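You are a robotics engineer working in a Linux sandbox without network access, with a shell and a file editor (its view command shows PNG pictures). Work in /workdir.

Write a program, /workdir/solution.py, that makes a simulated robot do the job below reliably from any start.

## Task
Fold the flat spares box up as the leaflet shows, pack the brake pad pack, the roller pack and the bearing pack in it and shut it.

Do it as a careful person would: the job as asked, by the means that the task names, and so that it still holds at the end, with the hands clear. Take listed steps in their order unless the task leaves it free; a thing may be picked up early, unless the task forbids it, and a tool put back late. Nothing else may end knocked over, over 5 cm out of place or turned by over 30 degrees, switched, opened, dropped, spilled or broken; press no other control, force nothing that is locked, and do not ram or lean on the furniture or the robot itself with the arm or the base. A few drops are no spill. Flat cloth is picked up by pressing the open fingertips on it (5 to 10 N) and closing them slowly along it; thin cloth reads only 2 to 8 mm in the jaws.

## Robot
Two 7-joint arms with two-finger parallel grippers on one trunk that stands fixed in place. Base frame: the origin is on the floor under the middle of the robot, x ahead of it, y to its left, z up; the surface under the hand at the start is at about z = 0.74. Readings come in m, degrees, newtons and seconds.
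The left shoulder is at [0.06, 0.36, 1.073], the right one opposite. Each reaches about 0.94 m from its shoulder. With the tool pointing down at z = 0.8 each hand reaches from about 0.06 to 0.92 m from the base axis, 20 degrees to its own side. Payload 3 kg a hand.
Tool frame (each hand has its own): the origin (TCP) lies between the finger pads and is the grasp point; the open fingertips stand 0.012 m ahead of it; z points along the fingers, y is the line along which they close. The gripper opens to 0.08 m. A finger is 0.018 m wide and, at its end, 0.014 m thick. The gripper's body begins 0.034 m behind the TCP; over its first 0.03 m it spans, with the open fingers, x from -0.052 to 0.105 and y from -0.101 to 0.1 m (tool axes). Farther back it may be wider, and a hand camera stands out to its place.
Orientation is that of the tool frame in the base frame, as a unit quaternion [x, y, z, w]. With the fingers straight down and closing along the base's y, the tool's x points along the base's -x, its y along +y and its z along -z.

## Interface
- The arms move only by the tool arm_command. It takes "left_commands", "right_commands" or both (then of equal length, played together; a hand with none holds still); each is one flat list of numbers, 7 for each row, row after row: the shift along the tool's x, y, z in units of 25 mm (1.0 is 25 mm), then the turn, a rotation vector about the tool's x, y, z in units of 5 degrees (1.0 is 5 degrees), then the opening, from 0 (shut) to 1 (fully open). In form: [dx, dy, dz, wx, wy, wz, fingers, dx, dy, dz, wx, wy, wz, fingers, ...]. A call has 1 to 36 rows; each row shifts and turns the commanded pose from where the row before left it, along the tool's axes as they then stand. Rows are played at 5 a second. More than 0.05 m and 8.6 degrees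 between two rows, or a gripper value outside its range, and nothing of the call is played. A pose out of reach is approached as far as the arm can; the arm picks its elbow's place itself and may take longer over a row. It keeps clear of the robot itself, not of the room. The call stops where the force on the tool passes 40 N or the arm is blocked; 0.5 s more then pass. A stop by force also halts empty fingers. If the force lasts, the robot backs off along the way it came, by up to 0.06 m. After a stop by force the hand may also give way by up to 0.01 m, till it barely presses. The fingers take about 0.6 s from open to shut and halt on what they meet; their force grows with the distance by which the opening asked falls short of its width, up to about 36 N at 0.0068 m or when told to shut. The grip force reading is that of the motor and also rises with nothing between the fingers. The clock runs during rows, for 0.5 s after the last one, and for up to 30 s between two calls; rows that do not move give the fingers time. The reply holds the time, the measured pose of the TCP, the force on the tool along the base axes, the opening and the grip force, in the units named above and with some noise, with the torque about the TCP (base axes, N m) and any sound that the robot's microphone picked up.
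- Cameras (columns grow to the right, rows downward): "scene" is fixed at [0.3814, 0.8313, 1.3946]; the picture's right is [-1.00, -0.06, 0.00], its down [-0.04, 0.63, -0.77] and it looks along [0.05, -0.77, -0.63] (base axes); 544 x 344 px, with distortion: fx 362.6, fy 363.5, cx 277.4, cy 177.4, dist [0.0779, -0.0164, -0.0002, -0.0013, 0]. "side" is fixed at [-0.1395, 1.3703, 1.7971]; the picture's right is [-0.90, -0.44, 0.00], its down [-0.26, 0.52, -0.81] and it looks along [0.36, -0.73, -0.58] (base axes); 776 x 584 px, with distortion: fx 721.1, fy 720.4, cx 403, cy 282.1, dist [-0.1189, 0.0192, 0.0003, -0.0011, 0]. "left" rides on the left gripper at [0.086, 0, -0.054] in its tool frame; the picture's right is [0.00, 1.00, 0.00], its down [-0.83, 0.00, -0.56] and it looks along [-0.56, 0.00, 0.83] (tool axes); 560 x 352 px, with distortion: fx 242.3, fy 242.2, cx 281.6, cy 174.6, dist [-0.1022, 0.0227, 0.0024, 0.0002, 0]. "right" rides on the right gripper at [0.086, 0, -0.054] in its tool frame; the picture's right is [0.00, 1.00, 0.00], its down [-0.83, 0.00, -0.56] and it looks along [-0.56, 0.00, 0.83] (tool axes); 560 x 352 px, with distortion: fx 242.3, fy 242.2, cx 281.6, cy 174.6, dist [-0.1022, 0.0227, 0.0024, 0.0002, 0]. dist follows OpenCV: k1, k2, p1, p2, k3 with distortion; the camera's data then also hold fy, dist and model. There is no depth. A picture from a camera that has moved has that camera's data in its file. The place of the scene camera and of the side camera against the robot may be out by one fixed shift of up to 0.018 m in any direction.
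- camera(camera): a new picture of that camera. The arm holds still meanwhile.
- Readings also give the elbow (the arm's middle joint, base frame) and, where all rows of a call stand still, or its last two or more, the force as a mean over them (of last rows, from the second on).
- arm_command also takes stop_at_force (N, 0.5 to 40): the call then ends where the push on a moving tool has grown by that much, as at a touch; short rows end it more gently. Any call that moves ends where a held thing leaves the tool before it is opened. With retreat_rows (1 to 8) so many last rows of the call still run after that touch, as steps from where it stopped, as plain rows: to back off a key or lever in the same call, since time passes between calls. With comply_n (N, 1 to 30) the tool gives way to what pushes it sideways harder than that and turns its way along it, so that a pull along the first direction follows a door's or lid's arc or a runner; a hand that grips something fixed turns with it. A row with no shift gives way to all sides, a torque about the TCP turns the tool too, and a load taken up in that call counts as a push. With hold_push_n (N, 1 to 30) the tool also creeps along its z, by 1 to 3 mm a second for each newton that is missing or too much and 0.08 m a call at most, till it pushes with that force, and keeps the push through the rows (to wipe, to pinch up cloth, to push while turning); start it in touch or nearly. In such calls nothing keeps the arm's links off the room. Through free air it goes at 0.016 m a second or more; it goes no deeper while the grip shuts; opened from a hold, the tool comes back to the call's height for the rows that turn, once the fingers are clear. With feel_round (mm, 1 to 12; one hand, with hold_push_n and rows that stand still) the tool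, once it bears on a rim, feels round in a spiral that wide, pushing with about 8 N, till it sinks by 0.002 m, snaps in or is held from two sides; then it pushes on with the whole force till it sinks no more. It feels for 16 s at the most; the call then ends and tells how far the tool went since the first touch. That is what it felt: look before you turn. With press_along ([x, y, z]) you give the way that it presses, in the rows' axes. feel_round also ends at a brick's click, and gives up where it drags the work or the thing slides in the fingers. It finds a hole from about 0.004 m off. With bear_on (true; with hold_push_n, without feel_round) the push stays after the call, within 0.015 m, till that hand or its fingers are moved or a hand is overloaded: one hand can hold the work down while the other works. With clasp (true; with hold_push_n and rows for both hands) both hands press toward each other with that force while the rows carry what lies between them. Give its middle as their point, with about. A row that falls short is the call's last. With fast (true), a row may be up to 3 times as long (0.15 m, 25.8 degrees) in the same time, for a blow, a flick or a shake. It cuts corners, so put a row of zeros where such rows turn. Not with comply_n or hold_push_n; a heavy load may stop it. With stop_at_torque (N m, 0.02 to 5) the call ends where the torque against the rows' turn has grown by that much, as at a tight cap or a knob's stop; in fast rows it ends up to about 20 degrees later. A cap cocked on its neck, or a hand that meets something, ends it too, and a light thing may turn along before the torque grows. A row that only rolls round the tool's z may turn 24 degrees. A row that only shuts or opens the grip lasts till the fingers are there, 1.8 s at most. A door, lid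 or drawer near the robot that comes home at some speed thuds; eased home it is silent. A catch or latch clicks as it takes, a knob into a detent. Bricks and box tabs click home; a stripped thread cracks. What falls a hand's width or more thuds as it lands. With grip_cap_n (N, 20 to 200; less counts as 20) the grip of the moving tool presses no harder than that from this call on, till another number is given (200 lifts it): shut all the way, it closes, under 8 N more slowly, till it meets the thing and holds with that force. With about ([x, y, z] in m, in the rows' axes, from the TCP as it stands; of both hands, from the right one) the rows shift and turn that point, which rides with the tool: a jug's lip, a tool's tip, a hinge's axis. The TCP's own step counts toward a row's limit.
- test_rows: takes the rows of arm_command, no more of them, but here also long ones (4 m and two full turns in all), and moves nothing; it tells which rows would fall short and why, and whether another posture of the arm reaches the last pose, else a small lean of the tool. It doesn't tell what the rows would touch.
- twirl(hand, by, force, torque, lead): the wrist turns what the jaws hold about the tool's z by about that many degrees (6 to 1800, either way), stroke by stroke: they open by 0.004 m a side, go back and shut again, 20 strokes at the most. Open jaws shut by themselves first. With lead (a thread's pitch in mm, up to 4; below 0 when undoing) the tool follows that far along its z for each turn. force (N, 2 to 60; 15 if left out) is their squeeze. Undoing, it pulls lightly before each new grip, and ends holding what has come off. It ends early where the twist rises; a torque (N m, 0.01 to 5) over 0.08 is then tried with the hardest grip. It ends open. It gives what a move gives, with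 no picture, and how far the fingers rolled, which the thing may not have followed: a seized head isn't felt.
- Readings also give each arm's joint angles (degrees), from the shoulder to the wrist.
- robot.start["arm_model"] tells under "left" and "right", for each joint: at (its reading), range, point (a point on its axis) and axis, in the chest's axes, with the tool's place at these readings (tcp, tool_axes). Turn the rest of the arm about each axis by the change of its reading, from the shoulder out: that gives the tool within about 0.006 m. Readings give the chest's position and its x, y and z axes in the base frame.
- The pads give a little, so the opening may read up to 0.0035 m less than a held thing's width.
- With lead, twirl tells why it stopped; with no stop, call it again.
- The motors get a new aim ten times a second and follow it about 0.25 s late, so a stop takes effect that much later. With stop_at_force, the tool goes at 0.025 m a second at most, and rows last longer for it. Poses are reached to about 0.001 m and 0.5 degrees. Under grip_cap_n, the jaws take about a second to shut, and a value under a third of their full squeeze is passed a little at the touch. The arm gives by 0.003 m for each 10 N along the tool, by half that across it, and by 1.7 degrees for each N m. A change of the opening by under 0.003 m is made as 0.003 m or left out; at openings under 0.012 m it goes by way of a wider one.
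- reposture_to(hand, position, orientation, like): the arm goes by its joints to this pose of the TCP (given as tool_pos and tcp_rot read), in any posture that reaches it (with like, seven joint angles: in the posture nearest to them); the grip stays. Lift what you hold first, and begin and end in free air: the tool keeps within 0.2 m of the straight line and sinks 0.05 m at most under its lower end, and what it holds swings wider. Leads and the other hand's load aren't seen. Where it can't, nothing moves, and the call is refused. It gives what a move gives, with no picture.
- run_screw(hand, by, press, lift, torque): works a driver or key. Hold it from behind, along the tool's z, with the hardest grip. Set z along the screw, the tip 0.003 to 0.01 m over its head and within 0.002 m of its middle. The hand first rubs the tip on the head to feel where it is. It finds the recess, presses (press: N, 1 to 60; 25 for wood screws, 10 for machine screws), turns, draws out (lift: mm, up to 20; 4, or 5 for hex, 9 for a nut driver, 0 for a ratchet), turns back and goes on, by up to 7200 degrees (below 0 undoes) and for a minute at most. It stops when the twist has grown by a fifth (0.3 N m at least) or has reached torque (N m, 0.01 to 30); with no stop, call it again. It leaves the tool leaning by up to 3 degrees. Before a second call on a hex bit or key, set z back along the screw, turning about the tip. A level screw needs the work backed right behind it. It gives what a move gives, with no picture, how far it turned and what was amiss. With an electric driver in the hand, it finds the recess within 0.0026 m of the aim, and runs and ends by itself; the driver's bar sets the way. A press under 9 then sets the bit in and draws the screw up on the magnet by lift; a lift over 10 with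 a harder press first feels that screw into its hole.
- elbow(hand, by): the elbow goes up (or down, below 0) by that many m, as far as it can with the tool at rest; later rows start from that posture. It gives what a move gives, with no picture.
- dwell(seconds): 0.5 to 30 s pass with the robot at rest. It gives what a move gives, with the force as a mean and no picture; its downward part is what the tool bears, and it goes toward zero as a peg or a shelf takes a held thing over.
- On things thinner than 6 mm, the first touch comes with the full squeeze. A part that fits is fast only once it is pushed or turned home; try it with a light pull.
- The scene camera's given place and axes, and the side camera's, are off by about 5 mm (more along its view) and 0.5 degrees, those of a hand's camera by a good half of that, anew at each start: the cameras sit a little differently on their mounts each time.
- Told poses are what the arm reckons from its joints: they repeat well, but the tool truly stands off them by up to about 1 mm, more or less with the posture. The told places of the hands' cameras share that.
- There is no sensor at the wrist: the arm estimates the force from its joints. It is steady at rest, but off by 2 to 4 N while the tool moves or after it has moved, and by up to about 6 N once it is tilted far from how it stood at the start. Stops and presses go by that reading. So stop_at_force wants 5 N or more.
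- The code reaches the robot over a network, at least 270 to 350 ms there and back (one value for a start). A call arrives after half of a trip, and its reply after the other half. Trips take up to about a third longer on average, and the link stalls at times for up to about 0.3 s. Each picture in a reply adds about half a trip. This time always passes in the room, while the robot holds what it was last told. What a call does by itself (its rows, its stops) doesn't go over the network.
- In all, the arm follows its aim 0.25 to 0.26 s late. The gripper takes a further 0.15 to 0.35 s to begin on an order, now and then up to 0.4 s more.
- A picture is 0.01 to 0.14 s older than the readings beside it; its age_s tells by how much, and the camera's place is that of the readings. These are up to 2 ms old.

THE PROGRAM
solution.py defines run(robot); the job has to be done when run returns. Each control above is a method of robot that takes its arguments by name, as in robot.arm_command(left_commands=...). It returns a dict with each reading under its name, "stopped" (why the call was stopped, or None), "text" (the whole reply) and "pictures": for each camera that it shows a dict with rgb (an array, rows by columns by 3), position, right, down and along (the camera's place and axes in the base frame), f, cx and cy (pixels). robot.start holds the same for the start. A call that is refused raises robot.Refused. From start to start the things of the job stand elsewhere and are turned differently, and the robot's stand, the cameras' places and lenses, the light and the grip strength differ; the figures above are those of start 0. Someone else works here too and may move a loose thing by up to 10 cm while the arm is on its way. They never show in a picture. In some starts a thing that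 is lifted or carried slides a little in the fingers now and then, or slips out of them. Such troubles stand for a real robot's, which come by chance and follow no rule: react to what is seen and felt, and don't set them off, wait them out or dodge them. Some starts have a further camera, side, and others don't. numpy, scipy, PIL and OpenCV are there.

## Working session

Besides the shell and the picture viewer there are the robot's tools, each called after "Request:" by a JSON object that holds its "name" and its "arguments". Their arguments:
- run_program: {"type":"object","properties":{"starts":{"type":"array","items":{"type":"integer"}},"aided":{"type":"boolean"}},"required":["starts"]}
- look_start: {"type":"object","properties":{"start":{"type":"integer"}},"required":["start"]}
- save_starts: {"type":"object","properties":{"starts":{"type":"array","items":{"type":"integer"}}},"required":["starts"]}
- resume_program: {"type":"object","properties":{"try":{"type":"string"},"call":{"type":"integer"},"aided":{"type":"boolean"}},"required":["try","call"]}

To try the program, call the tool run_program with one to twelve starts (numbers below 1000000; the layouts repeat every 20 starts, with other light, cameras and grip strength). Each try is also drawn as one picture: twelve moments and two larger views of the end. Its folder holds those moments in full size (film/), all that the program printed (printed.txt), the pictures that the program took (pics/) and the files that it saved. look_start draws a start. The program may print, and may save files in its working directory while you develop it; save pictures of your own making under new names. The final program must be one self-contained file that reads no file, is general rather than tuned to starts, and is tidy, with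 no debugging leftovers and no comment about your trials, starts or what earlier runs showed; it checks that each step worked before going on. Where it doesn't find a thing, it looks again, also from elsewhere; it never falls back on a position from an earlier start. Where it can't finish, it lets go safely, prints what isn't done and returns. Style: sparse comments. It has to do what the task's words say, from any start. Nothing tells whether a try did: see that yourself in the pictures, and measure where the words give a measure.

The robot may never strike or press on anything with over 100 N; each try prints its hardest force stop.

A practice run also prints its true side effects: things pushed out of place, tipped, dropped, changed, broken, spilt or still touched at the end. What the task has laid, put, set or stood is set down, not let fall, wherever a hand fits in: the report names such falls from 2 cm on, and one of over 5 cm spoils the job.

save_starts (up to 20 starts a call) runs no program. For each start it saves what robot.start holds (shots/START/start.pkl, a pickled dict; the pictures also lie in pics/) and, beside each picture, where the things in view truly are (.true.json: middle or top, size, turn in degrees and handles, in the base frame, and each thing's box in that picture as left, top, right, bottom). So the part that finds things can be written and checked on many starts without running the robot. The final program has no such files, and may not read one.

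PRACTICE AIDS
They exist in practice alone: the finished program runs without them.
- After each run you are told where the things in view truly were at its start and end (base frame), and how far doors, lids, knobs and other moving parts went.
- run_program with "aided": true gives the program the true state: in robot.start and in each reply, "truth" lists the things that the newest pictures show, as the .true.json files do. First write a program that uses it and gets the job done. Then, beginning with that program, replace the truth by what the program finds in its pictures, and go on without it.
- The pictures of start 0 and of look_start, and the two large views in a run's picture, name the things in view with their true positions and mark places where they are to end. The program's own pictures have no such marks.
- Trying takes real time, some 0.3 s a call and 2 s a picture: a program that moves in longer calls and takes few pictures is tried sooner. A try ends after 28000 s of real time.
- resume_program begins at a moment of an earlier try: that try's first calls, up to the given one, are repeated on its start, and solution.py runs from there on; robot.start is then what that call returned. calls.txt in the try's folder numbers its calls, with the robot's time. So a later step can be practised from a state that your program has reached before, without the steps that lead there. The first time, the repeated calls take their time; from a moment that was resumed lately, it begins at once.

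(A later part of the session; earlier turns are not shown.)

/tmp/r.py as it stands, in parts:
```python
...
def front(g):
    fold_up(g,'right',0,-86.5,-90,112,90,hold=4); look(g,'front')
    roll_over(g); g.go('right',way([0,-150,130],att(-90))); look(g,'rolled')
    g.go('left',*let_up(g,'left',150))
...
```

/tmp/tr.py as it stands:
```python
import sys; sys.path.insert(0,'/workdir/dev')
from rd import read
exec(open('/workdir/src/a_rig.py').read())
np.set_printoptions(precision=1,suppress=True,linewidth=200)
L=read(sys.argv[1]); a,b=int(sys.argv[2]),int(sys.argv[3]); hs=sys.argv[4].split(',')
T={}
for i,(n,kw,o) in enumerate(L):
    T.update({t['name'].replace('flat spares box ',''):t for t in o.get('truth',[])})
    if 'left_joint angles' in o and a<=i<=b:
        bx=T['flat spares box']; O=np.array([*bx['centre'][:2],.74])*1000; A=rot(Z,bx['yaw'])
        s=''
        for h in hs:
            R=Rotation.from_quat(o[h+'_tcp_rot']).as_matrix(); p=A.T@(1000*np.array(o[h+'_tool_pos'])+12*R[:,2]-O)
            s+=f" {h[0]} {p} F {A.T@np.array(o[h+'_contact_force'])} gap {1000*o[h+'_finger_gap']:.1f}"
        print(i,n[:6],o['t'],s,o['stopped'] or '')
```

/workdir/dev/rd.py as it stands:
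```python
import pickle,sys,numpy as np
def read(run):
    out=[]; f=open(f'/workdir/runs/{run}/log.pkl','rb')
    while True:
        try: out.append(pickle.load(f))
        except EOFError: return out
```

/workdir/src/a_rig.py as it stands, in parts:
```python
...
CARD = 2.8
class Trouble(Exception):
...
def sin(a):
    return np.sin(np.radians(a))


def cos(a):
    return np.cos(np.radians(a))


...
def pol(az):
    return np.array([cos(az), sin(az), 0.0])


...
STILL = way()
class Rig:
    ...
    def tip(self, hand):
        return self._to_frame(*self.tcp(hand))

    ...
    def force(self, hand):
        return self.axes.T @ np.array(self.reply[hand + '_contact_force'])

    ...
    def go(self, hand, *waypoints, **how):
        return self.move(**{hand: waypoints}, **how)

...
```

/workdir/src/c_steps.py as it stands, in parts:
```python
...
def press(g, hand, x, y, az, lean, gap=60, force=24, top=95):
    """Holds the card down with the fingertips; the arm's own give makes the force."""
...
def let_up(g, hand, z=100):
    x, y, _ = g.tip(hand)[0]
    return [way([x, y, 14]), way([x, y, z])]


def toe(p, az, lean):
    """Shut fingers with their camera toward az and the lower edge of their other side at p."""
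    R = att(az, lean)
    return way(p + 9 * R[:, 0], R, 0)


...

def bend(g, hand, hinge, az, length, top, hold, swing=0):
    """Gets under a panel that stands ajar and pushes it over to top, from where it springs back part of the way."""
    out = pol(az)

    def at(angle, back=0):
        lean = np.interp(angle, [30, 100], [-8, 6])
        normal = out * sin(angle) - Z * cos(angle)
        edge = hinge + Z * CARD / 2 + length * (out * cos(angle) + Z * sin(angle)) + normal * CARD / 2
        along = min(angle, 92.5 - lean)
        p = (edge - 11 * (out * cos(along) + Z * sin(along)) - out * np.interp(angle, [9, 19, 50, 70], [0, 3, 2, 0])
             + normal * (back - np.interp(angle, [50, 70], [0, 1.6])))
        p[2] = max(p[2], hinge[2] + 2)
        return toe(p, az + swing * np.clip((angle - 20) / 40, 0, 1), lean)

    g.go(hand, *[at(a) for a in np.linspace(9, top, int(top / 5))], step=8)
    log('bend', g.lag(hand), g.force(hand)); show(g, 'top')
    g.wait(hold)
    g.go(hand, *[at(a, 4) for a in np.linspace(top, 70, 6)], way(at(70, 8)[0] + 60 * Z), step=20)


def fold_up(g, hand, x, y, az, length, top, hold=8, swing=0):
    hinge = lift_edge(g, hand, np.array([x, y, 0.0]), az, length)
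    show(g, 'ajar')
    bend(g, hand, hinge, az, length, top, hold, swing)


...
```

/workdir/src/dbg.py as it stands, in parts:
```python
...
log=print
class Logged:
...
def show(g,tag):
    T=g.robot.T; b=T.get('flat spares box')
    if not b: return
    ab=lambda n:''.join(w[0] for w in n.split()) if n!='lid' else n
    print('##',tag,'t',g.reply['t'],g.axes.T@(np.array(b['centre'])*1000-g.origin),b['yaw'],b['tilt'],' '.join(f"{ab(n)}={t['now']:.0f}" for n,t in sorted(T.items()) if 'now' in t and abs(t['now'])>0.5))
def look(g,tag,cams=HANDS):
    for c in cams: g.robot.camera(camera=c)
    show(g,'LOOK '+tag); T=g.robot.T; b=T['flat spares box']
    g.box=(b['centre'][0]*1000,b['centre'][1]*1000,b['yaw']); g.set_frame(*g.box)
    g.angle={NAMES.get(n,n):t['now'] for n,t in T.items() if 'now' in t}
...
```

Request:
{"name": "resume_program", "arguments": {"try": "050_start2", "call": 99, "aided": true}}

```text
start 2: the program ran to its end; ended at 274 s after 31 calls; force stops 0; side effects: spares box lid is still touched; picture: runs/052_start2/film.png
truly, at the start (base frame, m): flat spares box middle [0.449, 0.109, 0.741], turned -1.0 degrees; brake pad pack middle [0.438, -0.238, 0.75], turned -107.0 degrees; flat spares box inside top [0.449, 0.111, 0.743], turned -1.0 degrees; roller pack middle [0.619, -0.097, 0.75], turned -84.0 degrees; bearing pack middle [0.553, -0.288, 0.749], turned -136.0 degrees; leaflet middle [0.822, 0.07, 0.873], turned -86.0 degrees; flat spares box right side middle [0.568, 0.108, 0.741], turned to 0.0 degrees (shut 90.0, open 0.0); flat spares box right back ear middle [0.569, 0.221, 0.741], turned to 0.0 degrees (shut 90.0, open 0.0); flat spares box right front ear middle [0.566, -0.004, 0.741], turned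 to -0.0 degrees (shut 90.0, open 0.0); flat spares box right lid wing middle [0.559, 0.333, 0.741], turned to 0.0 degrees (shut 90.0, open 0.0); flat spares box inner wall middle [0.448, -0.063, 0.741], turned to -0.0 degrees (shut 90.0, open 0.0); flat spares box back wall middle [0.451, 0.223, 0.741], turned to -0.0 degrees (shut 90.0, open 0.0); flat spares box wall top middle [0.448, -0.034, 0.741], turned to -0.0 degrees (shut 90.0, open 0.0); flat spares box front wall middle [0.448, -0.004, 0.741], turned to -0.0 degrees (shut 90.0, open 0.0); flat spares box lid middle [0.452, 0.331, 0.741], turned to 0.0 degrees (shut 90.0, open 0.0); flat spares box left front ear middle [0.33, -0.002, 0.741], turned to -0.0 degrees (shut 90.0, open 0.0)
truly, at the end (base frame, m): flat spares box middle [0.458, 0.063, 0.742], turned 13.0 degrees; brake pad pack middle [0.438, -0.238, 0.75], turned -107.0 degrees; flat spares box inside top [0.458, 0.065, 0.743], turned 13.0 degrees; roller pack middle [0.66, -0.24, 0.75], turned -170.0 degrees; bearing pack middle [0.553, -0.288, 0.749], turned -136.0 degrees; flat spares box back wall middle [0.432, 0.174, 0.741], turned to -0.0 degrees (shut 90.0, open 0.0); flat spares box lid middle [0.408, 0.279, 0.741], turned to 0.1 degrees (shut 90.0, open 0.0); flat spares box inner wall middle [0.497, -0.105, 0.742], turned to -1.5 degrees (shut 90.0, open 0.0); flat spares box wall top middle [0.49, -0.076, 0.742], turned to 1.7 degrees (shut 90.0, open 0.0); flat spares box front wall middle [0.483, -0.047, 0.742], turned to -0.4 degrees (shut 90.0, open 0.0); flat spares box left back ear middle [0.378, 0.129, 0.769], turned to 93.3 degrees (shut 90.0, open 0.0); flat spares box right back ear middle [0.503, 0.157, 0.77],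 turned to 93.4 degrees (shut 90.0, open 0.0); flat spares box left front ear middle [0.415, -0.039, 0.77], turned to 75.8 degrees (shut 90.0, open 0.0); flat spares box left lid wing middle [0.303, 0.258, 0.742], turned to 0.3 degrees (shut 90.0, open 0.0); flat spares box right front ear middle [0.541, -0.008, 0.771], turned to 80.6 degrees (shut 90.0, open 0.0); flat spares box right lid wing middle [0.512, 0.307, 0.742], turned to 0.3 degrees (shut 90.0, open 0.0)
truly, parts that move: flat spares box right side turns from 90 (shut) to 0 (open) degrees: 0 at the start, 0 to 0 on the way, 0 at the end; flat spares box right back ear turns from 90 (shut) to 0 (open) degrees: 0 at the start, 0 to 93.4 on the way, 93.4 at the end; flat spares box right front ear turns from 90 (shut) to 0 (open) degrees: -0 at the start, -0 to 80.6 on the way, 80.6 at the end; flat spares box right lid wing turns from 90 (shut) to 0 (open) degrees: 0 at the start, 0 to 0.3 on the way, 0.3 at the end; flat spares box inner wall turns from 90 (shut) to 0 (open) degrees: -0 at the start, -1.5 to 13.7 on the way, -1.5 at the end; flat spares box back wall turns from 90 (shut) to 0 (open) degrees: -0 at the start, -0.1 to -0 on the way, -0 at the end; flat spares box wall top turns from 90 (shut) to 0 (open) degrees: -0 at the start, -0.1 to 14.1 on the way, 1.7 at the end; flat spares box front wall turns from 90 (shut) to 0 (open) degrees: -0 at the start, -0.4 to 3.5 on the way, -0.4 at the end
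## LOOK start t 235.5 [458.  63.   1.] 13.0 0 lbe=93 lfe=76 rbe=93 rfe=81
press left [-0.1 -0.3  5.9] [-2.2  3.7 24.3] -1.1
lift right lev 0.2 z 1.1 edge -1.4 give 3.9 push 10.1
0.7 r -0.1 z 1.5 [  0.9 -10.2  -0.5] [0.0, 0.2, 0.2]
1.5 r 0.1 z 3.0 [  1.1 -11.4  -0.3] [0.2, 0.7, 0.7]
3 r -0.2 z 6.0 [  0.6 -10.2  -1.2] [1.0, 1.6, 1.4]
4.5 r -0.1 z 8.4 [  1.7 -12.6  -0.4] [1.1, 2.7, 2.6]
6 r -0.4 z 11.3 [  2.9 -10.9   0.3] [1.7, 3.8, 3.6]
9 r -0.8 z 17.1 [  2.1 -11.8  -0.9] [2.2, 6.3, 6.1]
12 r -1.5 z 21.7 [  3.  -11.4   1.8] [2.3, 8.9, 8.6]
18 r -3.1 z 33.4 [  0.4 -11.4   2.1] [3.5, 14.1, 13.7]
24 r -7.8 z 43.7 [ 1.4  0.3 -1.9] [-0.4, 1.7, -1.5]
```

```bash
cd /workdir; for r in 027 029 033 034 037; do echo == $r; grep -n -B2 -A8 "fw=" runs/${r}_start2/printed.txt | head -24 | cut -c1-170; done
```

```text
== 027
== 029
2-press left [-0.1 -0.1  7.8] [-6.2  1.7 23.4]
3-lift right lev 0.6 3.0817030277204935 0.7101114984716332 [ 0.8 -9.6  3.6] end 1.1
4:## top t 206.9 (array([0., 1., 1.]), 0.0, 0) fw=28 iw=13 lbe=94 lfe=96 ls=79 rbe=95 rfe=93 rs=80 wt=21
5:## set t 209.7 (array([0., 1., 1.]), 0.0, 0) fw=7 lbe=94 lfe=96 ls=79 rbe=95 rfe=93 rs=80 wt=5
6:## top t 219.0 (array([0., 0., 1.]), 0.0, 0) fw=86 iw=6 lbe=94 lfe=96 ls=80 rbe=95 rfe=93 rs=80 wt=13
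7-[0.3 0.4 0.7] [ 1.3 -0.6 -0.4]
8:## set t 226.4 (array([0., 0., 1.]), 0.0, 0) fw=48 iw=1 lbe=94 lfe=96 ls=80 rbe=95 rfe=93 rs=80 wt=7
9-   >> stopped in row 30 (right hand): the force on the tool passed its limit at 50 N (the readings are from after the stop); the commanded pose is now the measured one 
10-Traceback (most recent call last):
11-  File "<frozen runpy>", line 203, in _run_module_as_main
12-  File "<frozen runpy>", line 88, in _run_code
15-  File "solution.py", line 203, in run
16-    g=Rig(robot); g.show('start',['left','right','side']); g.setbox(); front(g); roll(g)
== 033
== 034
25-## ear t 138.6 (array([0., 0., 2.]), 0.0, 0) lbe=82 lfe=-16 ls=82 rbe=82 rfe=-16 rs=83
26-press left [-0.3 -1.3  8. ] [-5.7 -1.8 29. ]
27:## swung t 152.0 (array([0., 0., 1.]), 0.0, 0) fw=1 lbe=82 lfe=-16 ls=82 rbe=82 rfe=132 rs=89
28:## pinched 0.7 t 161.4 (array([0., 0., 1.]), 0.0, 0) fw=1 lbe=82 lfe=-16 ls=82 rbe=82 rfe=139 rs=84
29:## ear t 165.0 (array([0., 0., 2.]), 0.0, 0) fw=1 lbe=82 lfe=-16 ls=82 rbe=82 rfe=82 rs=82
30:## swung t 172.6 (array([0., 0., 2.]), 0.0, 0) fw=1 lbe=82 lfe=133 ls=88 rbe=82 rfe=82 rs=82
31:## pinched -0.1 t 181.4 (array([0., 0., 2.]), 0.0, 0) fw=1 lbe=82 lfe=139 ls=83 rbe=82 rfe=82 rs=82
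32:## ear t 185.6 (array([0., 0., 2.]), 0.0, 0) fw=1 lbe=82 lfe=82 ls=80 rbe=82 rfe=82 rs=82
33-press left [ 0.  -0.6  8.7] [-5.8  1.2 27. ]
34-lift right lev 0.2 3.4315062576500854 1.1098201891687722 [ -2.6 -10.5   3.5] end 1.2
35:## top t 205.9 (array([1., 0., 1.]), 0.0, 0) fw=29 iw=14 lbe=82 lfe=82 ls=80 rbe=82 rfe=82 rs=82 wt=20
36:## set t 208.7 (array([1., 0., 1.]), 0.0, 0) fw=8 lbe=82 lfe=82 ls=80 rbe=82 rfe=82 rs=82 wt=4
37:## top t 214.7 (array([0., 0., 1.]), 0.0, 0) fw=54 iw=9 lbe=82 lfe=82 ls=80 rbe=82 rfe=82 rs=82 wt=15
38-[0. 0. 0.] [ 0.9 -1.8  0. ]
39:## set t 220.6 (array([0., 0., 1.]), 0.0, 0) fw=54 iw=9 lbe=82 lfe=82 ls=80 rbe=82 rfe=82 rs=82 wt=15
40-press left [-0.6 -0.4  8. ] [-5.1 -0.4 28.2]
41:## flat t 241.7 (array([1., 1., 1.]), 0.0, 0) fw=92 iw=39 lbe=82 lfe=100 ls=80 rbe=81 rfe=99 rs=82 wt=46
42-[-0.  -0.2  1.8]
43:## 112 t 244.4 (array([1., 1., 1.]), 0.0, 0) fw=91 iw=69 lbe=82 lfe=94 ls=83 rbe=81 rfe=94 rs=83 wt=42
44-[0.4 0.9 1.2] 0.0393 0.2
45:## 133 t 246.4 (array([1., 1., 1.]), 0.0, 0) fw=91 iw=89 lbe=82 lfe=93 ls=84 rbe=81 rfe=93 rs=84 wt=37
46-[0.6 2.2 4.5] 0.0369 4.6
47:## 153 t 248.5 (array([1., 1., 1.]), 0.0, 0) fw=90 iw=104 lbe=82 lfe=92 ls=85 rbe=81 rfe=92 rs=85 wt=37
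48-[0.8 2.6 8.1] 0.0294 11.4
== 037
31-press left [-0.2  1.4  8.8] [-5.7  4.8 26.3]
32-lift right lev 0.1 3.6147192759830777 1.3095609994450115 [  1.6 -11.8   5.7] end 0.7
33:## top t 218.6 (array([1., 1., 1.]), 0.0, 0) fw=26 iw=14 lbe=80 lfe=81 ls=88 rbe=82 rfe=82 rs=89 wt=23
34:## set t 221.4 (array([1., 1., 1.]), 0.0, 0) fw=6 lbe=80 lfe=80 ls=88 rbe=82 rfe=82 rs=88 wt=6
35:## top t 230.4 (array([ 0., -1.,  1.]), 0.0, 0) fw=85 iw=7 lbe=80 lfe=89 ls=85 rbe=82 rfe=89 rs=86 wt=15
36-[1.9 0.1 0.9] [ 1.1 -1.7 -0.3]
37:## set t 237.8 (array([ 0., -1.,  1.]), 0.0, 0) fw=47 iw=1 lbe=80 lfe=82 ls=85 rbe=82 rfe=83 rs=86 wt=8
38-press left [0.8 2.3 8.1] [-7.6  1.9 26.3]
39:## flat t 256.7 (array([0., 0., 1.]), 0.0, 0) fw=91 iw=15 lbe=80 lfe=98 ls=85 rbe=82 rfe=98 rs=86 wt=69
40-[1.5 0.  1.5]
41:## 112 t 259.3 (array([0., 0., 1.]), 0.0, 0) fw=90 iw=32 lbe=80 lfe=94 ls=87 rbe=82 rfe=94 rs=87 wt=73
42-[1.4 1.3 2.3] 0.04 3.2
43:## 133 t 261.3 (array([0., 0., 1.]), 0.0, 0) fw=90 iw=33 lbe=80 lfe=93 ls=90 rbe=82 rfe=93 rs=90 wt=93
44-[1.8 1.4 2. ] 0.0359 0.0
45-   >> stopped in row 6 (right hand): the held thing left the tool; the commanded pose is now the measured one []
46-Traceback (most recent call last):
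47-  File "<frozen runpy>", line 203, in _run_module_as_main
48-  File "<frozen runpy>", line 88, in _run_code
51-  File "solution.py", line 274, in run
```

```bash
cd /workdir; cat > /tmp/r2.py <<'E'
def lift_edge(g, hand, hinge, az, length, stages, hover=0.9):
    out, lean = pol(az), -6
    def at(r, z):
        return toe(hinge + out * r + Z * z, az, lean)
    def felt():
        p, R = g.tip(hand)
        p = p - 9 * R[:, 0] - hinge
        return p @ out, p[2]
    def st(a):
        g.robot.camera(camera=hand); T=g.robot.T
        log(a,'r %.1f z %.1f'%(np.hypot(felt()[0], felt()[1] - level) - length,felt()[1]), g.force(hand),[T[n]['now'] for n in ('front wall','wall top','inner wall')])
    g.go(hand, at(length - 14, 90), at(length - 14, 17), at(length - 14, 10), at(length - 14, 6))
    g.go(hand, at(length - 14, 0.5), STILL, step=1.4)
    level = felt()[1] - CARD
    g.go(hand, at(length - 14, 8), at(length + 9, 8), at(length + 9, level + 3), step=12)
    for top,extra in stages:
        z = level + hover
        g.go(hand, at(length + 8, z + 0.5), at(length + 5, z + 0.5), step=1.5)
        z += np.clip(z + 0.5 - felt()[1], -1, 1)
        idle, r = g.force(hand) @ out, length - 2.5
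        while True:
            g.go(hand, at(r, z), STILL, step=1.5)
            push, give = g.force(hand) @ out - idle, felt()[0] - r
            if give > 7 or (give > 2.5 and push > 6.5):
                break
            if r < length - 15:
                raise Trouble('the edge of the card is not where it was seen')
            r -= np.clip((8.5 - push) / 3, 1, 2.5)
        hinge = hinge + out * (felt()[0] - length)
        log('lift', hand, 'lev %.1f z %.1f edge %.1f give %.1f push %.1f' % (level, felt()[1], r + give - length, give, push))
        def arc(angle, r):
            return at(r * cos(angle), level + 1 + r * sin(angle))
        A=np.arange(1.5,top+0.1,1.5)
        for part in np.array_split(A,2 if top<20 else 4):
            g.go(hand, *[arc(a, length - give - extra*a/top) for a in part]); st(part[-1])
        g.go(hand, *[arc(a, length - give - extra*a/top+2) for a in np.linspace(top, 6, 6)],arc(6,length+8),at(length+9,level+3), step=8); st('set')
def run(robot):
    g=Rig(Logged(robot)); look(g,'start'); g.go('left',*let_up(g,'left',40)); press(g,'left',0,165,90,10,76,top=40)
    lift_edge(g,'right',np.array([0,-86.5,0.]),-90,112,[(16.5,2),(45,2)])
E
cat src/a_rig.py src/c_steps.py src/dbg.py /tmp/r.py /tmp/r2.py > solution.py
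```

```text
(no output)
```

Request:
{"name": "resume_program", "arguments": {"try": "050_start2", "call": 99, "aided": true}}

```text
start 2: the program ran to its end; ended at 284 s after 32 calls; force stops 0; side effects: spares box lid is still touched; picture: runs/053_start2/film.png
truly, at the start (base frame, m): flat spares box middle [0.449, 0.109, 0.741], turned -1.0 degrees; brake pad pack middle [0.438, -0.238, 0.75], turned -107.0 degrees; flat spares box inside top [0.449, 0.111, 0.743], turned -1.0 degrees; roller pack middle [0.619, -0.097, 0.75], turned -84.0 degrees; bearing pack middle [0.553, -0.288, 0.749], turned -136.0 degrees; leaflet middle [0.822, 0.07, 0.873], turned -86.0 degrees; flat spares box right side middle [0.568, 0.108, 0.741], turned to 0.0 degrees (shut 90.0, open 0.0); flat spares box right back ear middle [0.569, 0.221, 0.741], turned to 0.0 degrees (shut 90.0, open 0.0); flat spares box right front ear middle [0.566, -0.004, 0.741], turned to -0.0 degrees (shut 90.0, open 0.0); flat spares box right lid wing middle [0.559, 0.333, 0.741], turned to 0.0 degrees (shut 90.0, open 0.0); flat spares box inner wall middle [0.448, -0.063, 0.741], turned to -0.0 degrees (shut 90.0, open 0.0); flat spares box back wall middle [0.451, 0.223, 0.741], turned to -0.0 degrees (shut 90.0, open 0.0); flat spares box wall top middle [0.448, -0.034, 0.741], turned to -0.0 degrees (shut 90.0, open 0.0); flat spares box front wall middle [0.448, -0.004, 0.741], turned to -0.0 degrees (shut 90.0, open 0.0); flat spares box lid middle [0.452, 0.331, 0.741], turned to 0.0 degrees (shut 90.0, open 0.0); flat spares box left front ear middle [0.33, -0.002, 0.741], turned to -0.0 degrees (shut 90.0, open 0.0)
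truly, at the end (base frame, m): flat spares box middle [0.458, 0.063, 0.742], turned 13.0 degrees; brake pad pack middle [0.438, -0.238, 0.75], turned -107.0 degrees; flat spares box inside top [0.458, 0.065, 0.743], turned 13.0 degrees; roller pack middle [0.66, -0.24, 0.75], turned -170.0 degrees; bearing pack middle [0.553, -0.288, 0.749], turned -136.0 degrees; flat spares box inner wall middle [0.497, -0.104, 0.755], turned to -0.2 degrees (shut 90.0, open 0.0); flat spares box back wall middle [0.432, 0.174, 0.741], turned to -0.1 degrees (shut 90.0, open 0.0); flat spares box lid middle [0.408, 0.279, 0.741], turned to 0.1 degrees (shut 90.0, open 0.0); flat spares box wall top middle [0.49, -0.075, 0.75], turned to -0.5 degrees (shut 90.0, open 0.0); flat spares box front wall middle [0.483, -0.047, 0.746], turned to 9.1 degrees (shut 90.0, open 0.0); flat spares box left back ear middle [0.376, 0.128, 0.771], turned to 93.3 degrees (shut 90.0, open 0.0); flat spares box right back ear middle [0.503, 0.157, 0.77], turned to 93.4 degrees (shut 90.0, open 0.0); flat spares box left lid wing middle [0.303, 0.258, 0.742], turned to 0.3 degrees (shut 90.0, open 0.0); flat spares box right lid wing middle [0.512, 0.307, 0.742], turned to 0.3 degrees (shut 90.0, open 0.0); flat spares box left front ear middle [0.414, -0.04, 0.771], turned to 75.9 degrees (shut 90.0, open 0.0); flat spares box right front ear middle [0.541, -0.008, 0.77], turned to 80.6 degrees (shut 90.0, open 0.0)
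truly, parts that move: flat spares box right side turns from 90 (shut) to 0 (open) degrees: 0 at the start, 0 to 0 on the way, 0 at the end; flat spares box right back ear turns from 90 (shut) to 0 (open) degrees: 0 at the start, 0 to 93.4 on the way, 93.4 at the end; flat spares box right front ear turns from 90 (shut) to 0 (open) degrees: -0 at the start, -0 to 80.6 on the way, 80.6 at the end; flat spares box right lid wing turns from 90 (shut) to 0 (open) degrees: 0 at the start, 0 to 0.3 on the way, 0.3 at the end; flat spares box inner wall turns from 90 (shut) to 0 (open) degrees: -0 at the start, -0.2 to 13.3 on the way, -0.2 at the end; flat spares box back wall turns from 90 (shut) to 0 (open) degrees: -0 at the start, -0.1 to -0 on the way, -0.1 at the end; flat spares box wall top turns from 90 (shut) to 0 (open) degrees: -0 at the start, -0.5 to 14.4 on the way, -0.5 at the end; flat spares box front wall turns from 90 (shut) to 0 (open) degrees: -0 at the start, -0 to 33 on the way, 9.1 at the end
## LOOK start t 235.5 [458.  63.   1.] 13.0 0 lbe=93 lfe=76 rbe=93 rfe=81
press left [ 0.1 -0.1  5.6] [-1.2  3.6 21.5] -0.8
lift right lev 0.2 z 1.7 edge -1.5 give 3.7 push 8.6
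9.0 r -0.5 z 17.3 [ 0.2 -9.9 -1.1] [3.3, 5.0, 4.6]
16.5 r -1.8 z 31.0 [ 0.7 -8.9  0.1] [5.1, 10.8, 10.3]
set r 9.2 z 2.9 [ 1.3  0.6 -0.9] [0.5, 1.0, 1.0]
lift right lev 0.2 z 0.2 edge 0.3 give 4.0 push 7.9
12.0 r -1.1 z 22.9 [-0.4 -8.2 -0.7] [6.7, 6.6, 6.0]
24.0 r -2.9 z 44.9 [ 2.2 -5.7 -1.1] [13.8, 12.3, 11.2]
34.5 r -3.4 z 61.5 [ 2.4 -6.9 -0.1] [22.9, 13.6, 12.4]
45.0 r -3.9 z 77.1 [ 2.4 -5.3  1. ] [33.0, 14.3, 13.3]
set r 8.5 z 3.9 [ 1.6 -0.6 -1.3] [9.1, -0.5, -0.2]
```

```bash
cd /workdir; python3 - <<'E'
s=open('src/c_steps.py').read()
old=s[s.index("def lift_edge("):s.index("def bend(")]
new='''def lift_edge(g, hand, hinge, az, length, tops=(39,), push=9, extra=4):
    """Pushes against the cut edge of a flat panel and lifts it by friction, so that its crease leaves it ajar."""
    out, lean = pol(az), -6

    def at(r, z):
        return toe(hinge + out * r + Z * z, az, lean)

    def arc(angle, r):
        return at(r * cos(angle), level + 1 + r * sin(angle))

    def felt():
        p, R = g.tip(hand)
        p = p - 9 * R[:, 0] - hinge
        return p @ out, p[2]

    g.go(hand, at(length - 14, 90), at(length - 14, 17), at(length - 14, 10), at(length - 14, 6))
    g.go(hand, at(length - 14, 0.5), STILL, step=1.4)
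    level = felt()[1] - CARD
    g.go(hand, at(length - 14, 9), at(length + 15, 9), step=12)
    for top in tops:
        z = level + 3
        for r, height in ((14, 3), (10, 1.8), (7, 1.1), (4, 0.8)):
            g.go(hand, at(length + r, z), step=2)
            z += np.clip(level + max(0.8, height - 0.8) - felt()[1], -1.3, 1)
        idle, r = g.force(hand) @ out, length - 2.5
        while True:
            g.go(hand, at(r, z), STILL, step=1.5)
            pushed, give = g.force(hand) @ out - idle, felt()[0] - r
            if give > 7 or (give > 2.6 and pushed > push - 1):
                break
            if r < length - 15:
                raise Trouble('the edge of the card is not where it was seen')
            r -= np.clip((push + 1 - pushed) / 3, 1, 2.5)
        hinge = hinge + out * (felt()[0] - length)
        log('lift', hand, 'lev %.1f z %.1f edge %.1f give %.1f push %.1f' % (level, felt()[1], r + give - length, give, pushed))
        g.go(hand, *[arc(a, length - give - extra * min(1, a / 16)) for a in np.arange(0, top + 1, 150 / length)[1:]])
        log('  top r %.1f' % (np.hypot(felt()[0], felt()[1] - level) - length), g.force(hand))
        g.go(hand, *[arc(a, length - 2) for a in np.linspace(top, 15, 4)], arc(15, length + 9), at(length + 15, 7), step=9)
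    return hinge + Z * level


'''
s=s.replace(old,new)
s=s.replace('''def fold_up(g, hand, x, y, az, length, top, hold=8, swing=0):
    hinge = lift_edge(g, hand, np.array([x, y, 0.0]), az, length)
    show(g, 'ajar')''','''def fold_up(g, hand, x, y, az, length, top, hold=8, swing=0, **lift):
    hinge = lift_edge(g, hand, np.array([x, y, 0.0]), az, length, **lift)
    g.robot.camera(camera=hand); show(g, 'ajar')''')
open('src/c_steps.py','w').write(s)
s=open('/tmp/r.py').read().replace("112,90,hold=4)","112,90,hold=4,tops=(17,45),push=7.5,extra=2)")
open('/tmp/r.py','w').write(s)
E
cat > /tmp/r2.py <<'E'
def run(robot):
    g=Rig(Logged(robot)); look(g,'start'); g.go('left',*let_up(g,'left',40)); press(g,'left',0,165,90,10,76,top=40)
    front(g)
E
cat src/a_rig.py src/c_steps.py src/dbg.py /tmp/r.py /tmp/r2.py > solution.py
```

```text
(no output)
```

Request:
{"name": "resume_program", "arguments": {"try": "050_start2", "call": 99, "aided": true}}

```text
start 2: the program crashed; ended at 307 s after 34 calls; force stops 1, the hardest at 40 N; side effects: spares box lid is still touched; picture: runs/054_start2/film.png
truly, at the start (base frame, m): flat spares box middle [0.449, 0.109, 0.741], turned -1.0 degrees; brake pad pack middle [0.438, -0.238, 0.75], turned -107.0 degrees; flat spares box inside top [0.449, 0.111, 0.743], turned -1.0 degrees; roller pack middle [0.619, -0.097, 0.75], turned -84.0 degrees; bearing pack middle [0.553, -0.288, 0.749], turned -136.0 degrees; leaflet middle [0.822, 0.07, 0.873], turned -86.0 degrees; flat spares box right side middle [0.568, 0.108, 0.741], turned to 0.0 degrees (shut 90.0, open 0.0); flat spares box right back ear middle [0.569, 0.221, 0.741], turned to 0.0 degrees (shut 90.0, open 0.0); flat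 spares box right front ear middle [0.566, -0.004, 0.741], turned to -0.0 degrees (shut 90.0, open 0.0); flat spares box right lid wing middle [0.559, 0.333, 0.741], turned to 0.0 degrees (shut 90.0, open 0.0); flat spares box inner wall middle [0.448, -0.063, 0.741], turned to -0.0 degrees (shut 90.0, open 0.0); flat spares box back wall middle [0.451, 0.223, 0.741], turned to -0.0 degrees (shut 90.0, open 0.0); flat spares box wall top middle [0.448, -0.034, 0.741], turned to -0.0 degrees (shut 90.0, open 0.0); flat spares box front wall middle [0.448, -0.004, 0.741], turned to -0.0 degrees (shut 90.0, open 0.0); flat spares box lid middle [0.452, 0.331, 0.741], turned to 0.0 degrees (shut 90.0, open 0.0); flat spares box left front ear middle [0.33, -0.002, 0.741], turned to -0.0 degrees (shut 90.0, open 0.0)
truly, at the end (base frame, m): flat spares box middle [0.458, 0.063, 0.742], turned 13.0 degrees; brake pad pack middle [0.438, -0.238, 0.75], turned -107.0 degrees; flat spares box inside top [0.458, 0.065, 0.743], turned 13.0 degrees; roller pack middle [0.66, -0.24, 0.75], turned -170.0 degrees; bearing pack middle [0.553, -0.288, 0.749], turned -136.0 degrees; flat spares box lid middle [0.409, 0.279, 0.741], turned to 0.0 degrees (shut 90.0, open 0.0); flat spares box back wall middle [0.433, 0.174, 0.741], turned to 0.2 degrees (shut 90.0, open 0.0); flat spares box inner wall middle [0.497, -0.105, 0.742], turned to -0.5 degrees (shut 90.0, open 0.0); flat spares box left back ear middle [0.378, 0.129, 0.769], turned to 93.3 degrees (shut 90.0, open 0.0); flat spares box right back ear middle [0.503, 0.157, 0.77], turned to 93.3 degrees (shut 90.0, open 0.0); flat spares box wall top middle [0.49, -0.076, 0.742], turned to -0.5 degrees (shut 90.0, open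 0.0); flat spares box left lid wing middle [0.303, 0.258, 0.742], turned to 0.3 degrees (shut 90.0, open 0.0); flat spares box right lid wing middle [0.513, 0.306, 0.742], turned to 0.3 degrees (shut 90.0, open 0.0); flat spares box front wall middle [0.484, -0.047, 0.742], turned to 0.1 degrees (shut 90.0, open 0.0); flat spares box lid flap middle [0.385, 0.38, 0.742], turned to 0.2 degrees (shut 90.0, open 0.0); flat spares box left front ear middle [0.416, -0.039, 0.77], turned to 75.8 degrees (shut 90.0, open 0.0)
truly, parts that move: flat spares box right side turns from 90 (shut) to 0 (open) degrees: 0 at the start, 0 to 0 on the way, 0 at the end; flat spares box right back ear turns from 90 (shut) to 0 (open) degrees: 0 at the start, 0 to 93.4 on the way, 93.3 at the end; flat spares box right front ear turns from 90 (shut) to 0 (open) degrees: -0 at the start, -0 to 80.6 on the way, 80.5 at the end; flat spares box right lid wing turns from 90 (shut) to 0 (open) degrees: 0 at the start, 0 to 0.3 on the way, 0.3 at the end; flat spares box inner wall turns from 90 (shut) to 0 (open) degrees: -0 at the start, -0.6 to 11.4 on the way, -0.5 at the end; flat spares box back wall turns from 90 (shut) to 0 (open) degrees: -0 at the start, -0.1 to 0.3 on the way, 0.2 at the end; flat spares box wall top turns from 90 (shut) to 0 (open) degrees: -0 at the start, -0.7 to 11.9 on the way, -0.5 at the end; flat spares box front wall turns from 90 (shut) to 0 (open) degrees: -0 at the start, -0.3 to 5.4 on the way, 0.1 at the end
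## LOOK start t 235.5 [458.  63.   1.] 13.0 0 lbe=93 lfe=76 rbe=93 rfe=81
press left [0.4 0.  5.8] [-1.8  2.7 21.8] -0.1
lift right lev 0.2 z 1.0 edge -1.6 give 4.2 push 8.7
  top r -1.8 [-0.1 -9.6  1.6]
lift right lev 0.2 z 0.5 edge 0.0 give 3.5 push 8.2
  top r -5.8 [ 1.   0.5 -1.1]
## ajar t 285.0 [0. 0. 2.] 13.0 0 iw=-1 lbe=93 lfe=76 rbe=93 rfe=80 wt=-1
bend [ 0.3  0.5 -0.3] [ 1.   0.4 -0.8]
## top t 294.9 [0. 0. 2.] 13.0 0 iw=-1 lbe=93 lfe=76 rbe=93 rfe=80 wt=-1
## LOOK front t 302.3 [0. 0. 2.] 13.0 0 iw=-1 lbe=93 lfe=76 rbe=93 rfe=80 wt=-1
Traceback (most recent call last):
  File "solution.py", line 472, in run
    front(g)
    ~~~~~^^^
  File "solution.py", line 462, in front
    roll_over(g); g.go('right',way([0,-150,130],att(-90))); look(g,'rolled')
    ~~~~~~~~~^^^
  File "solution.py", line 359, in roll_over
    g.go('right', way(first[0] + 40 * Z, R, 60), first)
    ~~~~^^^^^^^^^^^^^^^^^^^^^^^^^^^^^^^^^^^^^^^^^^^^^^^
  File "solution.py", line 193, in go
    return self.move(**{hand: waypoints}, **how)
           ~~~~~~~~~^^^^^^^^^^^^^^^^^^^^^^^^^^^^
  File "solution.py", line 188, in move
    raise Trouble(why)
<run_path>.Trouble: stopped in row 14 (right hand): the force on the tool passed its limit at 40 N (the readings are from after the stop); the commanded pose is now the measured one
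```

```bash
cd /workdir; python3 /tmp/tr.py 054_start2 6 30 right; python3 /tmp/tr.py 053_start2 6 34 right; sed -n 100,135p runs/054_start2/calls.txt | tr '\n' ';'
```

```text
6 arm_co 243.0  r [  -4.6 -152.9  129.7] F [ 1.5  0.9 -1.4] gap 47.8 
7 arm_co 245.2  r [   0.1 -193.4    6.5] F [ 1.7 -0.3 -2.1] gap 0.0 
8 arm_co 247.0  r [   0.3 -193.6    4. ] F [ 1.1 -2.3  5.4] gap 0.0 
9 arm_co 248.8  r [  -0.2 -222.9    9.4] F [ 1.8  0.5 -2.1] gap 0.0 
10 arm_co 250.2  r [   0.3 -221.4    4.1] F [ 2.2 -0.1 -2.7] gap 0.0 
11 arm_co 251.6  r [   0.4 -218.1    3.2] F [ 2.1  0.1 -1.3] gap 0.0 
12 arm_co 252.9  r [   0.5 -215.2    1.9] F [ 0.9 -0.8 -1.1] gap 0.0 
13 arm_co 254.1  r [   0.2 -212.2    2.3] F [ 2.  -0.4 -2.2] gap 0.0 
14 arm_co 256.1  r [   0.6 -206.2    2. ] F [ 3.4 -1.9 -1.4] gap 0.0 
15 arm_co 257.6  r [   0.5 -206.     2. ] F [ 3.  -6.  -0.8] gap 0.0 
16 arm_co 258.8  r [   0.6 -205.8    2. ] F [ 1.1 -9.1  0.4] gap 0.0 
17 arm_co 262.2  r [   1.1 -199.2   33.6] F [-0.1 -9.6  1.6] gap 0.0 
18 arm_co 265.0  r [   0.2 -220.7    7.8] F [ 1.9  0.5 -0.9] gap 0.0 
19 arm_co 266.2  r [   0.5 -219.5    4.3] F [ 1.7 -0.5 -1.1] gap 0.0 
20 arm_co 267.6  r [   0.2 -215.7    3.1] F [ 2.2  0.4 -0.3] gap 0.0 
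21 arm_co 268.9  r [   0.6 -212.9    1.8] F [ 2.2  0.4 -0.1] gap 0.0 
22 arm_co 270.1  r [  -0.1 -209.6    2.6] F [ 2.3 -1.  -0.8] gap 0.0 
23 arm_co 272.1  r [   0.7 -205.9    1.5] F [ 3.  -7.2 -0.8] gap 0.0 
24 arm_co 273.4  r [   0.7 -205.9    1.5] F [ 3.3 -9.2 -0.1] gap 0.0 
25 arm_co 281.0  r [   0.6 -168.1   77.1] F [ 1.   0.5 -1.1] gap 0.0 
26 arm_co 285.0  r [   0.1 -219.7    7.3] F [ 0.7  0.3 -0.4] gap 0.0 
28 arm_co 293.6  r [   0.5 -101.7  100.7] F [ 1.6 -1.1 -1.5] gap 0.0 
29 arm_co 294.9  r [  0.3 -92.9 101.7] F [ 1.   0.4 -0.8] gap 0.0 
30 dwell 299.7  r [  0.3 -93.  101.7] F [ 1.1  0.4 -1. ] gap 0.0 
6 arm_co 242.8  r [  -4.7 -152.5  129.7] F [ 1.9  0.2 -1. ] gap 47.8 
7 arm_co 245.1  r [  -0.1 -193.6    6.8] F [ 0.7 -0.1  0.1] gap 0.0 
8 arm_co 246.9  r [   0.4 -193.7    4. ] F [-0.1 -2.6  6.3] gap 0.0 
9 arm_co 248.7  r [  -0.1 -216.8    4. ] F [ 1.7 -0.5 -0.8] gap 0.0 
10 arm_co 250.3  r [   0.4 -212.6    2.1] F [ 2.6  0.6 -2.2] gap 0.0 
11 arm_co 252.3  r [   0.4 -206.2    2.7] F [ 1.5 -2.9 -1.1] gap 0.0 
12 arm_co 253.7  r [   0.4 -206.1    2.7] F [ 1.1 -5.5 -0.7] gap 0.0 
13 arm_co 255.0  r [   0.6 -206.     2.7] F [-0.6 -8.   0. ] gap 0.0 
14 arm_co 257.0  r [   0.7 -204.2   18.3] F [ 0.2 -9.9 -1.1] gap 0.0 
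16 arm_co 259.2  r [   0.9 -199.8   32. ] F [ 0.7 -8.9  0.1] gap 0.0 
18 arm_co 262.5  r [   0.4 -215.1    3.9] F [ 1.3  0.6 -0.9] gap 0.0 
20 arm_co 264.6  r [   0.5 -211.2    3. ] F [ 1.4 -0.  -2.2] gap 0.0 
21 arm_co 267.0  r [   0.3 -206.4    1.6] F [ 0.9 -5.  -0.4] gap 0.0 
22 arm_co 268.2  r [   0.5 -206.3    1.2] F [-0.6 -8.  -0.4] gap 0.0 
23 arm_co 270.6  r [   0.7 -202.9   23.9] F [-0.4 -8.2 -0.7] gap 0.0 
25 arm_co 273.5  r [   0.6 -193.9   45.9] F [ 2.2 -5.7 -1.1] gap 0.0 
27 arm_co 276.2  r [   0.6 -183.9   62.5] F [ 2.4 -6.9 -0.1] gap 0.0 
29 arm_co 278.9  r [   0.6 -170.3   78.1] F [ 2.4 -5.3  1. ] gap 0.0 
31 arm_co 283.3  r [   0.  -214.7    4.9] F [ 1.6 -0.6 -1.3] gap 0.0 
100 235.9 s camera;101 236.3 s camera;102 237.9 s arm_command;103 239.3 s arm_command;104 241.7 s arm_command;105 243.0 s arm_command;106 245.2 s arm_command;107 247.0 s arm_command;108 248.8 s arm_command;109 250.2 s arm_command;110 251.6 s arm_command;111 252.9 s arm_command;112 254.1 s arm_command;113 256.1 s arm_command;114 257.6 s arm_command;115 258.8 s arm_command;116 262.2 s arm_command;117 265.0 s arm_command;118 266.2 s arm_command;119 267.6 s arm_command;120 268.9 s arm_command;121 270.1 s arm_command;122 272.1 s arm_command;123 273.4 s arm_command;124 281.0 s arm_command;125 285.0 s arm_command;126 285.3 s camera;127 293.6 s arm_command;128 294.9 s arm_command;129 299.7 s dwell;130 302.3 s arm_command;131 302.6 s camera;132 303.2 s camera;133 307.2 s arm_command;
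```

```bash
cd /workdir; python3 - <<'E'
s=open('src/c_steps.py').read()
s=s.replace("along = min(angle, 92.5 - lean)","along = max(angle, 92.5 - lean)")
s=s.replace("""        g.go(hand, *[arc(a, length - 2) for a in np.linspace(top, 15, 4)], arc(15, length + 9), at(length + 15, 7), step=9)
""","""        g.go(hand, *[STILL] * 6, *[arc(a, length - 3) for a in np.linspace(top, 5, 8)], arc(5, length + 2), at(length + 15, 7), step=9)
""")
s=s.replace("for top in tops:\n        z = level + 3","for top in tops:\n        g.robot.camera(camera=hand); log([g.robot.T[n]['now'] for n in ('front wall','wall top','inner wall')])\n        z = level + 3")
open('src/c_steps.py','w').write(s)
E
cat src/a_rig.py src/c_steps.py src/dbg.py /tmp/r.py /tmp/r2.py > solution.py
```

```text
(no output)
```

Request:
{"name": "resume_program", "arguments": {"try": "050_start2", "call": 99, "aided": true}}

```text
start 2: the program crashed; ended at 339 s after 43 calls; force stops 1, the hardest at 40 N; side effects: spares box front is still touched; spares box inner is still touched; spares box lid is still touched; picture: runs/055_start2/film.png
truly, at the start (base frame, m): flat spares box middle [0.449, 0.109, 0.741], turned -1.0 degrees; brake pad pack middle [0.438, -0.238, 0.75], turned -107.0 degrees; flat spares box inside top [0.449, 0.111, 0.743], turned -1.0 degrees; roller pack middle [0.619, -0.097, 0.75], turned -84.0 degrees; bearing pack middle [0.553, -0.288, 0.749], turned -136.0 degrees; leaflet middle [0.822, 0.07, 0.873], turned -86.0 degrees; flat spares box right side middle [0.568, 0.108, 0.741], turned to 0.0 degrees (shut 90.0, open 0.0); flat spares box right back ear middle [0.569, 0.221, 0.741], turned to 0.0 degrees (shut 90.0, open 0.0); flat spares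 box right front ear middle [0.566, -0.004, 0.741], turned to -0.0 degrees (shut 90.0, open 0.0); flat spares box right lid wing middle [0.559, 0.333, 0.741], turned to 0.0 degrees (shut 90.0, open 0.0); flat spares box inner wall middle [0.448, -0.063, 0.741], turned to -0.0 degrees (shut 90.0, open 0.0); flat spares box back wall middle [0.451, 0.223, 0.741], turned to -0.0 degrees (shut 90.0, open 0.0); flat spares box wall top middle [0.448, -0.034, 0.741], turned to -0.0 degrees (shut 90.0, open 0.0); flat spares box front wall middle [0.448, -0.004, 0.741], turned to -0.0 degrees (shut 90.0, open 0.0); flat spares box lid middle [0.452, 0.331, 0.741], turned to 0.0 degrees (shut 90.0, open 0.0); flat spares box left front ear middle [0.33, -0.002, 0.741], turned to -0.0 degrees (shut 90.0, open 0.0)
truly, at the end (base frame, m): flat spares box middle [0.46, 0.055, 0.771], turned 13.0 degrees; brake pad pack middle [0.438, -0.238, 0.75], turned -107.0 degrees; flat spares box inside top [0.459, 0.057, 0.772], turned 13.0 degrees; roller pack middle [0.66, -0.24, 0.75], turned -170.0 degrees; bearing pack middle [0.553, -0.288, 0.749], turned -136.0 degrees; flat spares box inner wall middle [0.474, -0.005, 0.821], turned to 101.0 degrees (shut 90.0, open 0.0); flat spares box front wall middle [0.478, -0.022, 0.818], turned to 88.2 degrees (shut 90.0, open 0.0); flat spares box wall top middle [0.476, -0.013, 0.845], turned to 54.9 degrees (shut 90.0, open 0.0); flat spares box lid middle [0.41, 0.267, 0.741], turned to 9.4 degrees (shut 90.0, open 0.0); flat spares box left front ear middle [0.416, -0.032, 0.817], turned to 89.5 degrees (shut 90.0, open 0.0); flat spares box back wall middle [0.435, 0.162, 0.746], turned to 4.5 degrees (shut 90.0, open 0.0);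 flat spares box right front ear middle [0.538, -0.003, 0.817], turned to 89.5 degrees (shut 90.0, open 0.0); flat spares box right back ear middle [0.501, 0.153, 0.778], turned to 92.8 degrees (shut 90.0, open 0.0); flat spares box left back ear middle [0.379, 0.124, 0.778], turned to 92.6 degrees (shut 90.0, open 0.0); flat spares box right lid wing middle [0.514, 0.295, 0.742], turned to 0.6 degrees (shut 90.0, open 0.0); flat spares box left lid wing middle [0.304, 0.246, 0.742], turned to 0.7 degrees (shut 90.0, open 0.0)
truly, parts that move: flat spares box right side turns from 90 (shut) to 0 (open) degrees: 0 at the start, 0 to 88.4 on the way, 88.4 at the end; flat spares box right back ear turns from 90 (shut) to 0 (open) degrees: 0 at the start, 0 to 93.4 on the way, 92.8 at the end; flat spares box right front ear turns from 90 (shut) to 0 (open) degrees: -0 at the start, -0 to 101.6 on the way, 89.5 at the end; flat spares box right lid wing turns from 90 (shut) to 0 (open) degrees: 0 at the start, 0 to 0.6 on the way, 0.6 at the end; flat spares box inner wall turns from 90 (shut) to 0 (open) degrees: -0 at the start, -0.7 to 122.2 on the way, 101 at the end; flat spares box back wall turns from 90 (shut) to 0 (open) degrees: -0 at the start, -1.4 to 5.9 on the way, 4.5 at the end; flat spares box wall top turns from 90 (shut) to 0 (open) degrees: -0 at the start, -1 to 77 on the way, 54.9 at the end; flat spares box front wall turns from 90 (shut) to 0 (open) degrees: -0 at the start, -0 to 91.5 on the way, 88.2 at the end
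## LOOK start t 235.5 [458.  63.   1.] 13.0 0 lbe=93 lfe=76 rbe=93 rfe=81
press left [ 0.3 -0.7  6.1] [-2.5  3.8 23.8] -0.6
[-0.0, -0.1, 0.1]
lift right lev 0.2 z 1.0 edge -1.0 give 4.2 push 7.9
  top r -1.4 [ 0.7 -9.6  1.3]
[0.9, 1.0, 1.1]
lift right lev 0.2 z 0.6 edge 0.2 give 3.9 push 7.4
  top r -3.9 [ 1.4 -3.3 -0.2]
## ajar t 288.6 [0. 0. 2.] 13.0 0 fw=11 iw=-1 lbe=93 lfe=76 rbe=93 rfe=80 wt=-1
bend [ 0.3 -1.  -0.2] [ 1.4 -3.2  1. ]
## top t 297.1 [ 0.2  1.  19. ] 13.0 10 bw=6 fw=78 iw=3 lbe=93 lfe=87 lid=4 rbe=93 rfe=88 wt=4
## LOOK front t 304.4 [0. 0. 2.] 13.0 0 fw=42 iw=1 lbe=93 lfe=77 rbe=93 rfe=81 wt=1
## over t 315.9 [0. 0. 1.] 13.0 0 fw=92 iw=44 lbe=93 lfe=98 rbe=93 rfe=102 wt=44
## 133 t 320.6 [0. 0. 1.] 13.0 0 fw=91 iw=90 lbe=93 lfe=93 ls=84 rbe=93 rfe=93 rs=84 wt=40
## 154 t 324.0 [0. 0. 2.] 13.0 0 bw=-1 fw=90 iw=117 lbe=93 lfe=90 ls=86 rbe=93 rfe=90 rs=86 wt=33
[ 0.7  0.6 -0.2] [ 3.   2.  -0.4]
## pinched t 332.1 [0.2 1.  3. ] 13.0 0 bw=-1 fw=90 iw=121 lbe=93 lfe=90 ls=86 lid=2 rbe=93 rfe=90 rs=88 wt=58
[0.6 0.5 0.1] [ 2.6  0.3 -2. ] 8.8 
[0.8 2.3 9. ] [-3.7  2.3 19.2] 
Traceback (most recent call last):
  File "solution.py", line 473, in run
    front(g)
    ~~~~~^^^
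  File "solution.py", line 463, in front
    roll_over(g); g.go('right',way([0,-150,130],att(-90))); look(g,'rolled')
    ~~~~~~~~~^^^
  File "solution.py", line 374, in roll_over
    g.go('right', way([0, -83.2, 16]), way([0, -83.2, 100]))
    ~~~~^^^^^^^^^^^^^^^^^^^^^^^^^^^^^^^^^^^^^^^^^^^^^^^^^^^^
  File "solution.py", line 193, in go
    return self.move(**{hand: waypoints}, **how)
           ~~~~~~~~~^^^^^^^^^^^^^^^^^^^^^^^^^^^^
  File "solution.py", line 188, in move
    raise Trouble(why)
<run_path>.Trouble: stopped in row 4 (left hand): the force on the tool passed its limit at 40 N (the readings are from after the stop); the commanded pose is now the measured one
```

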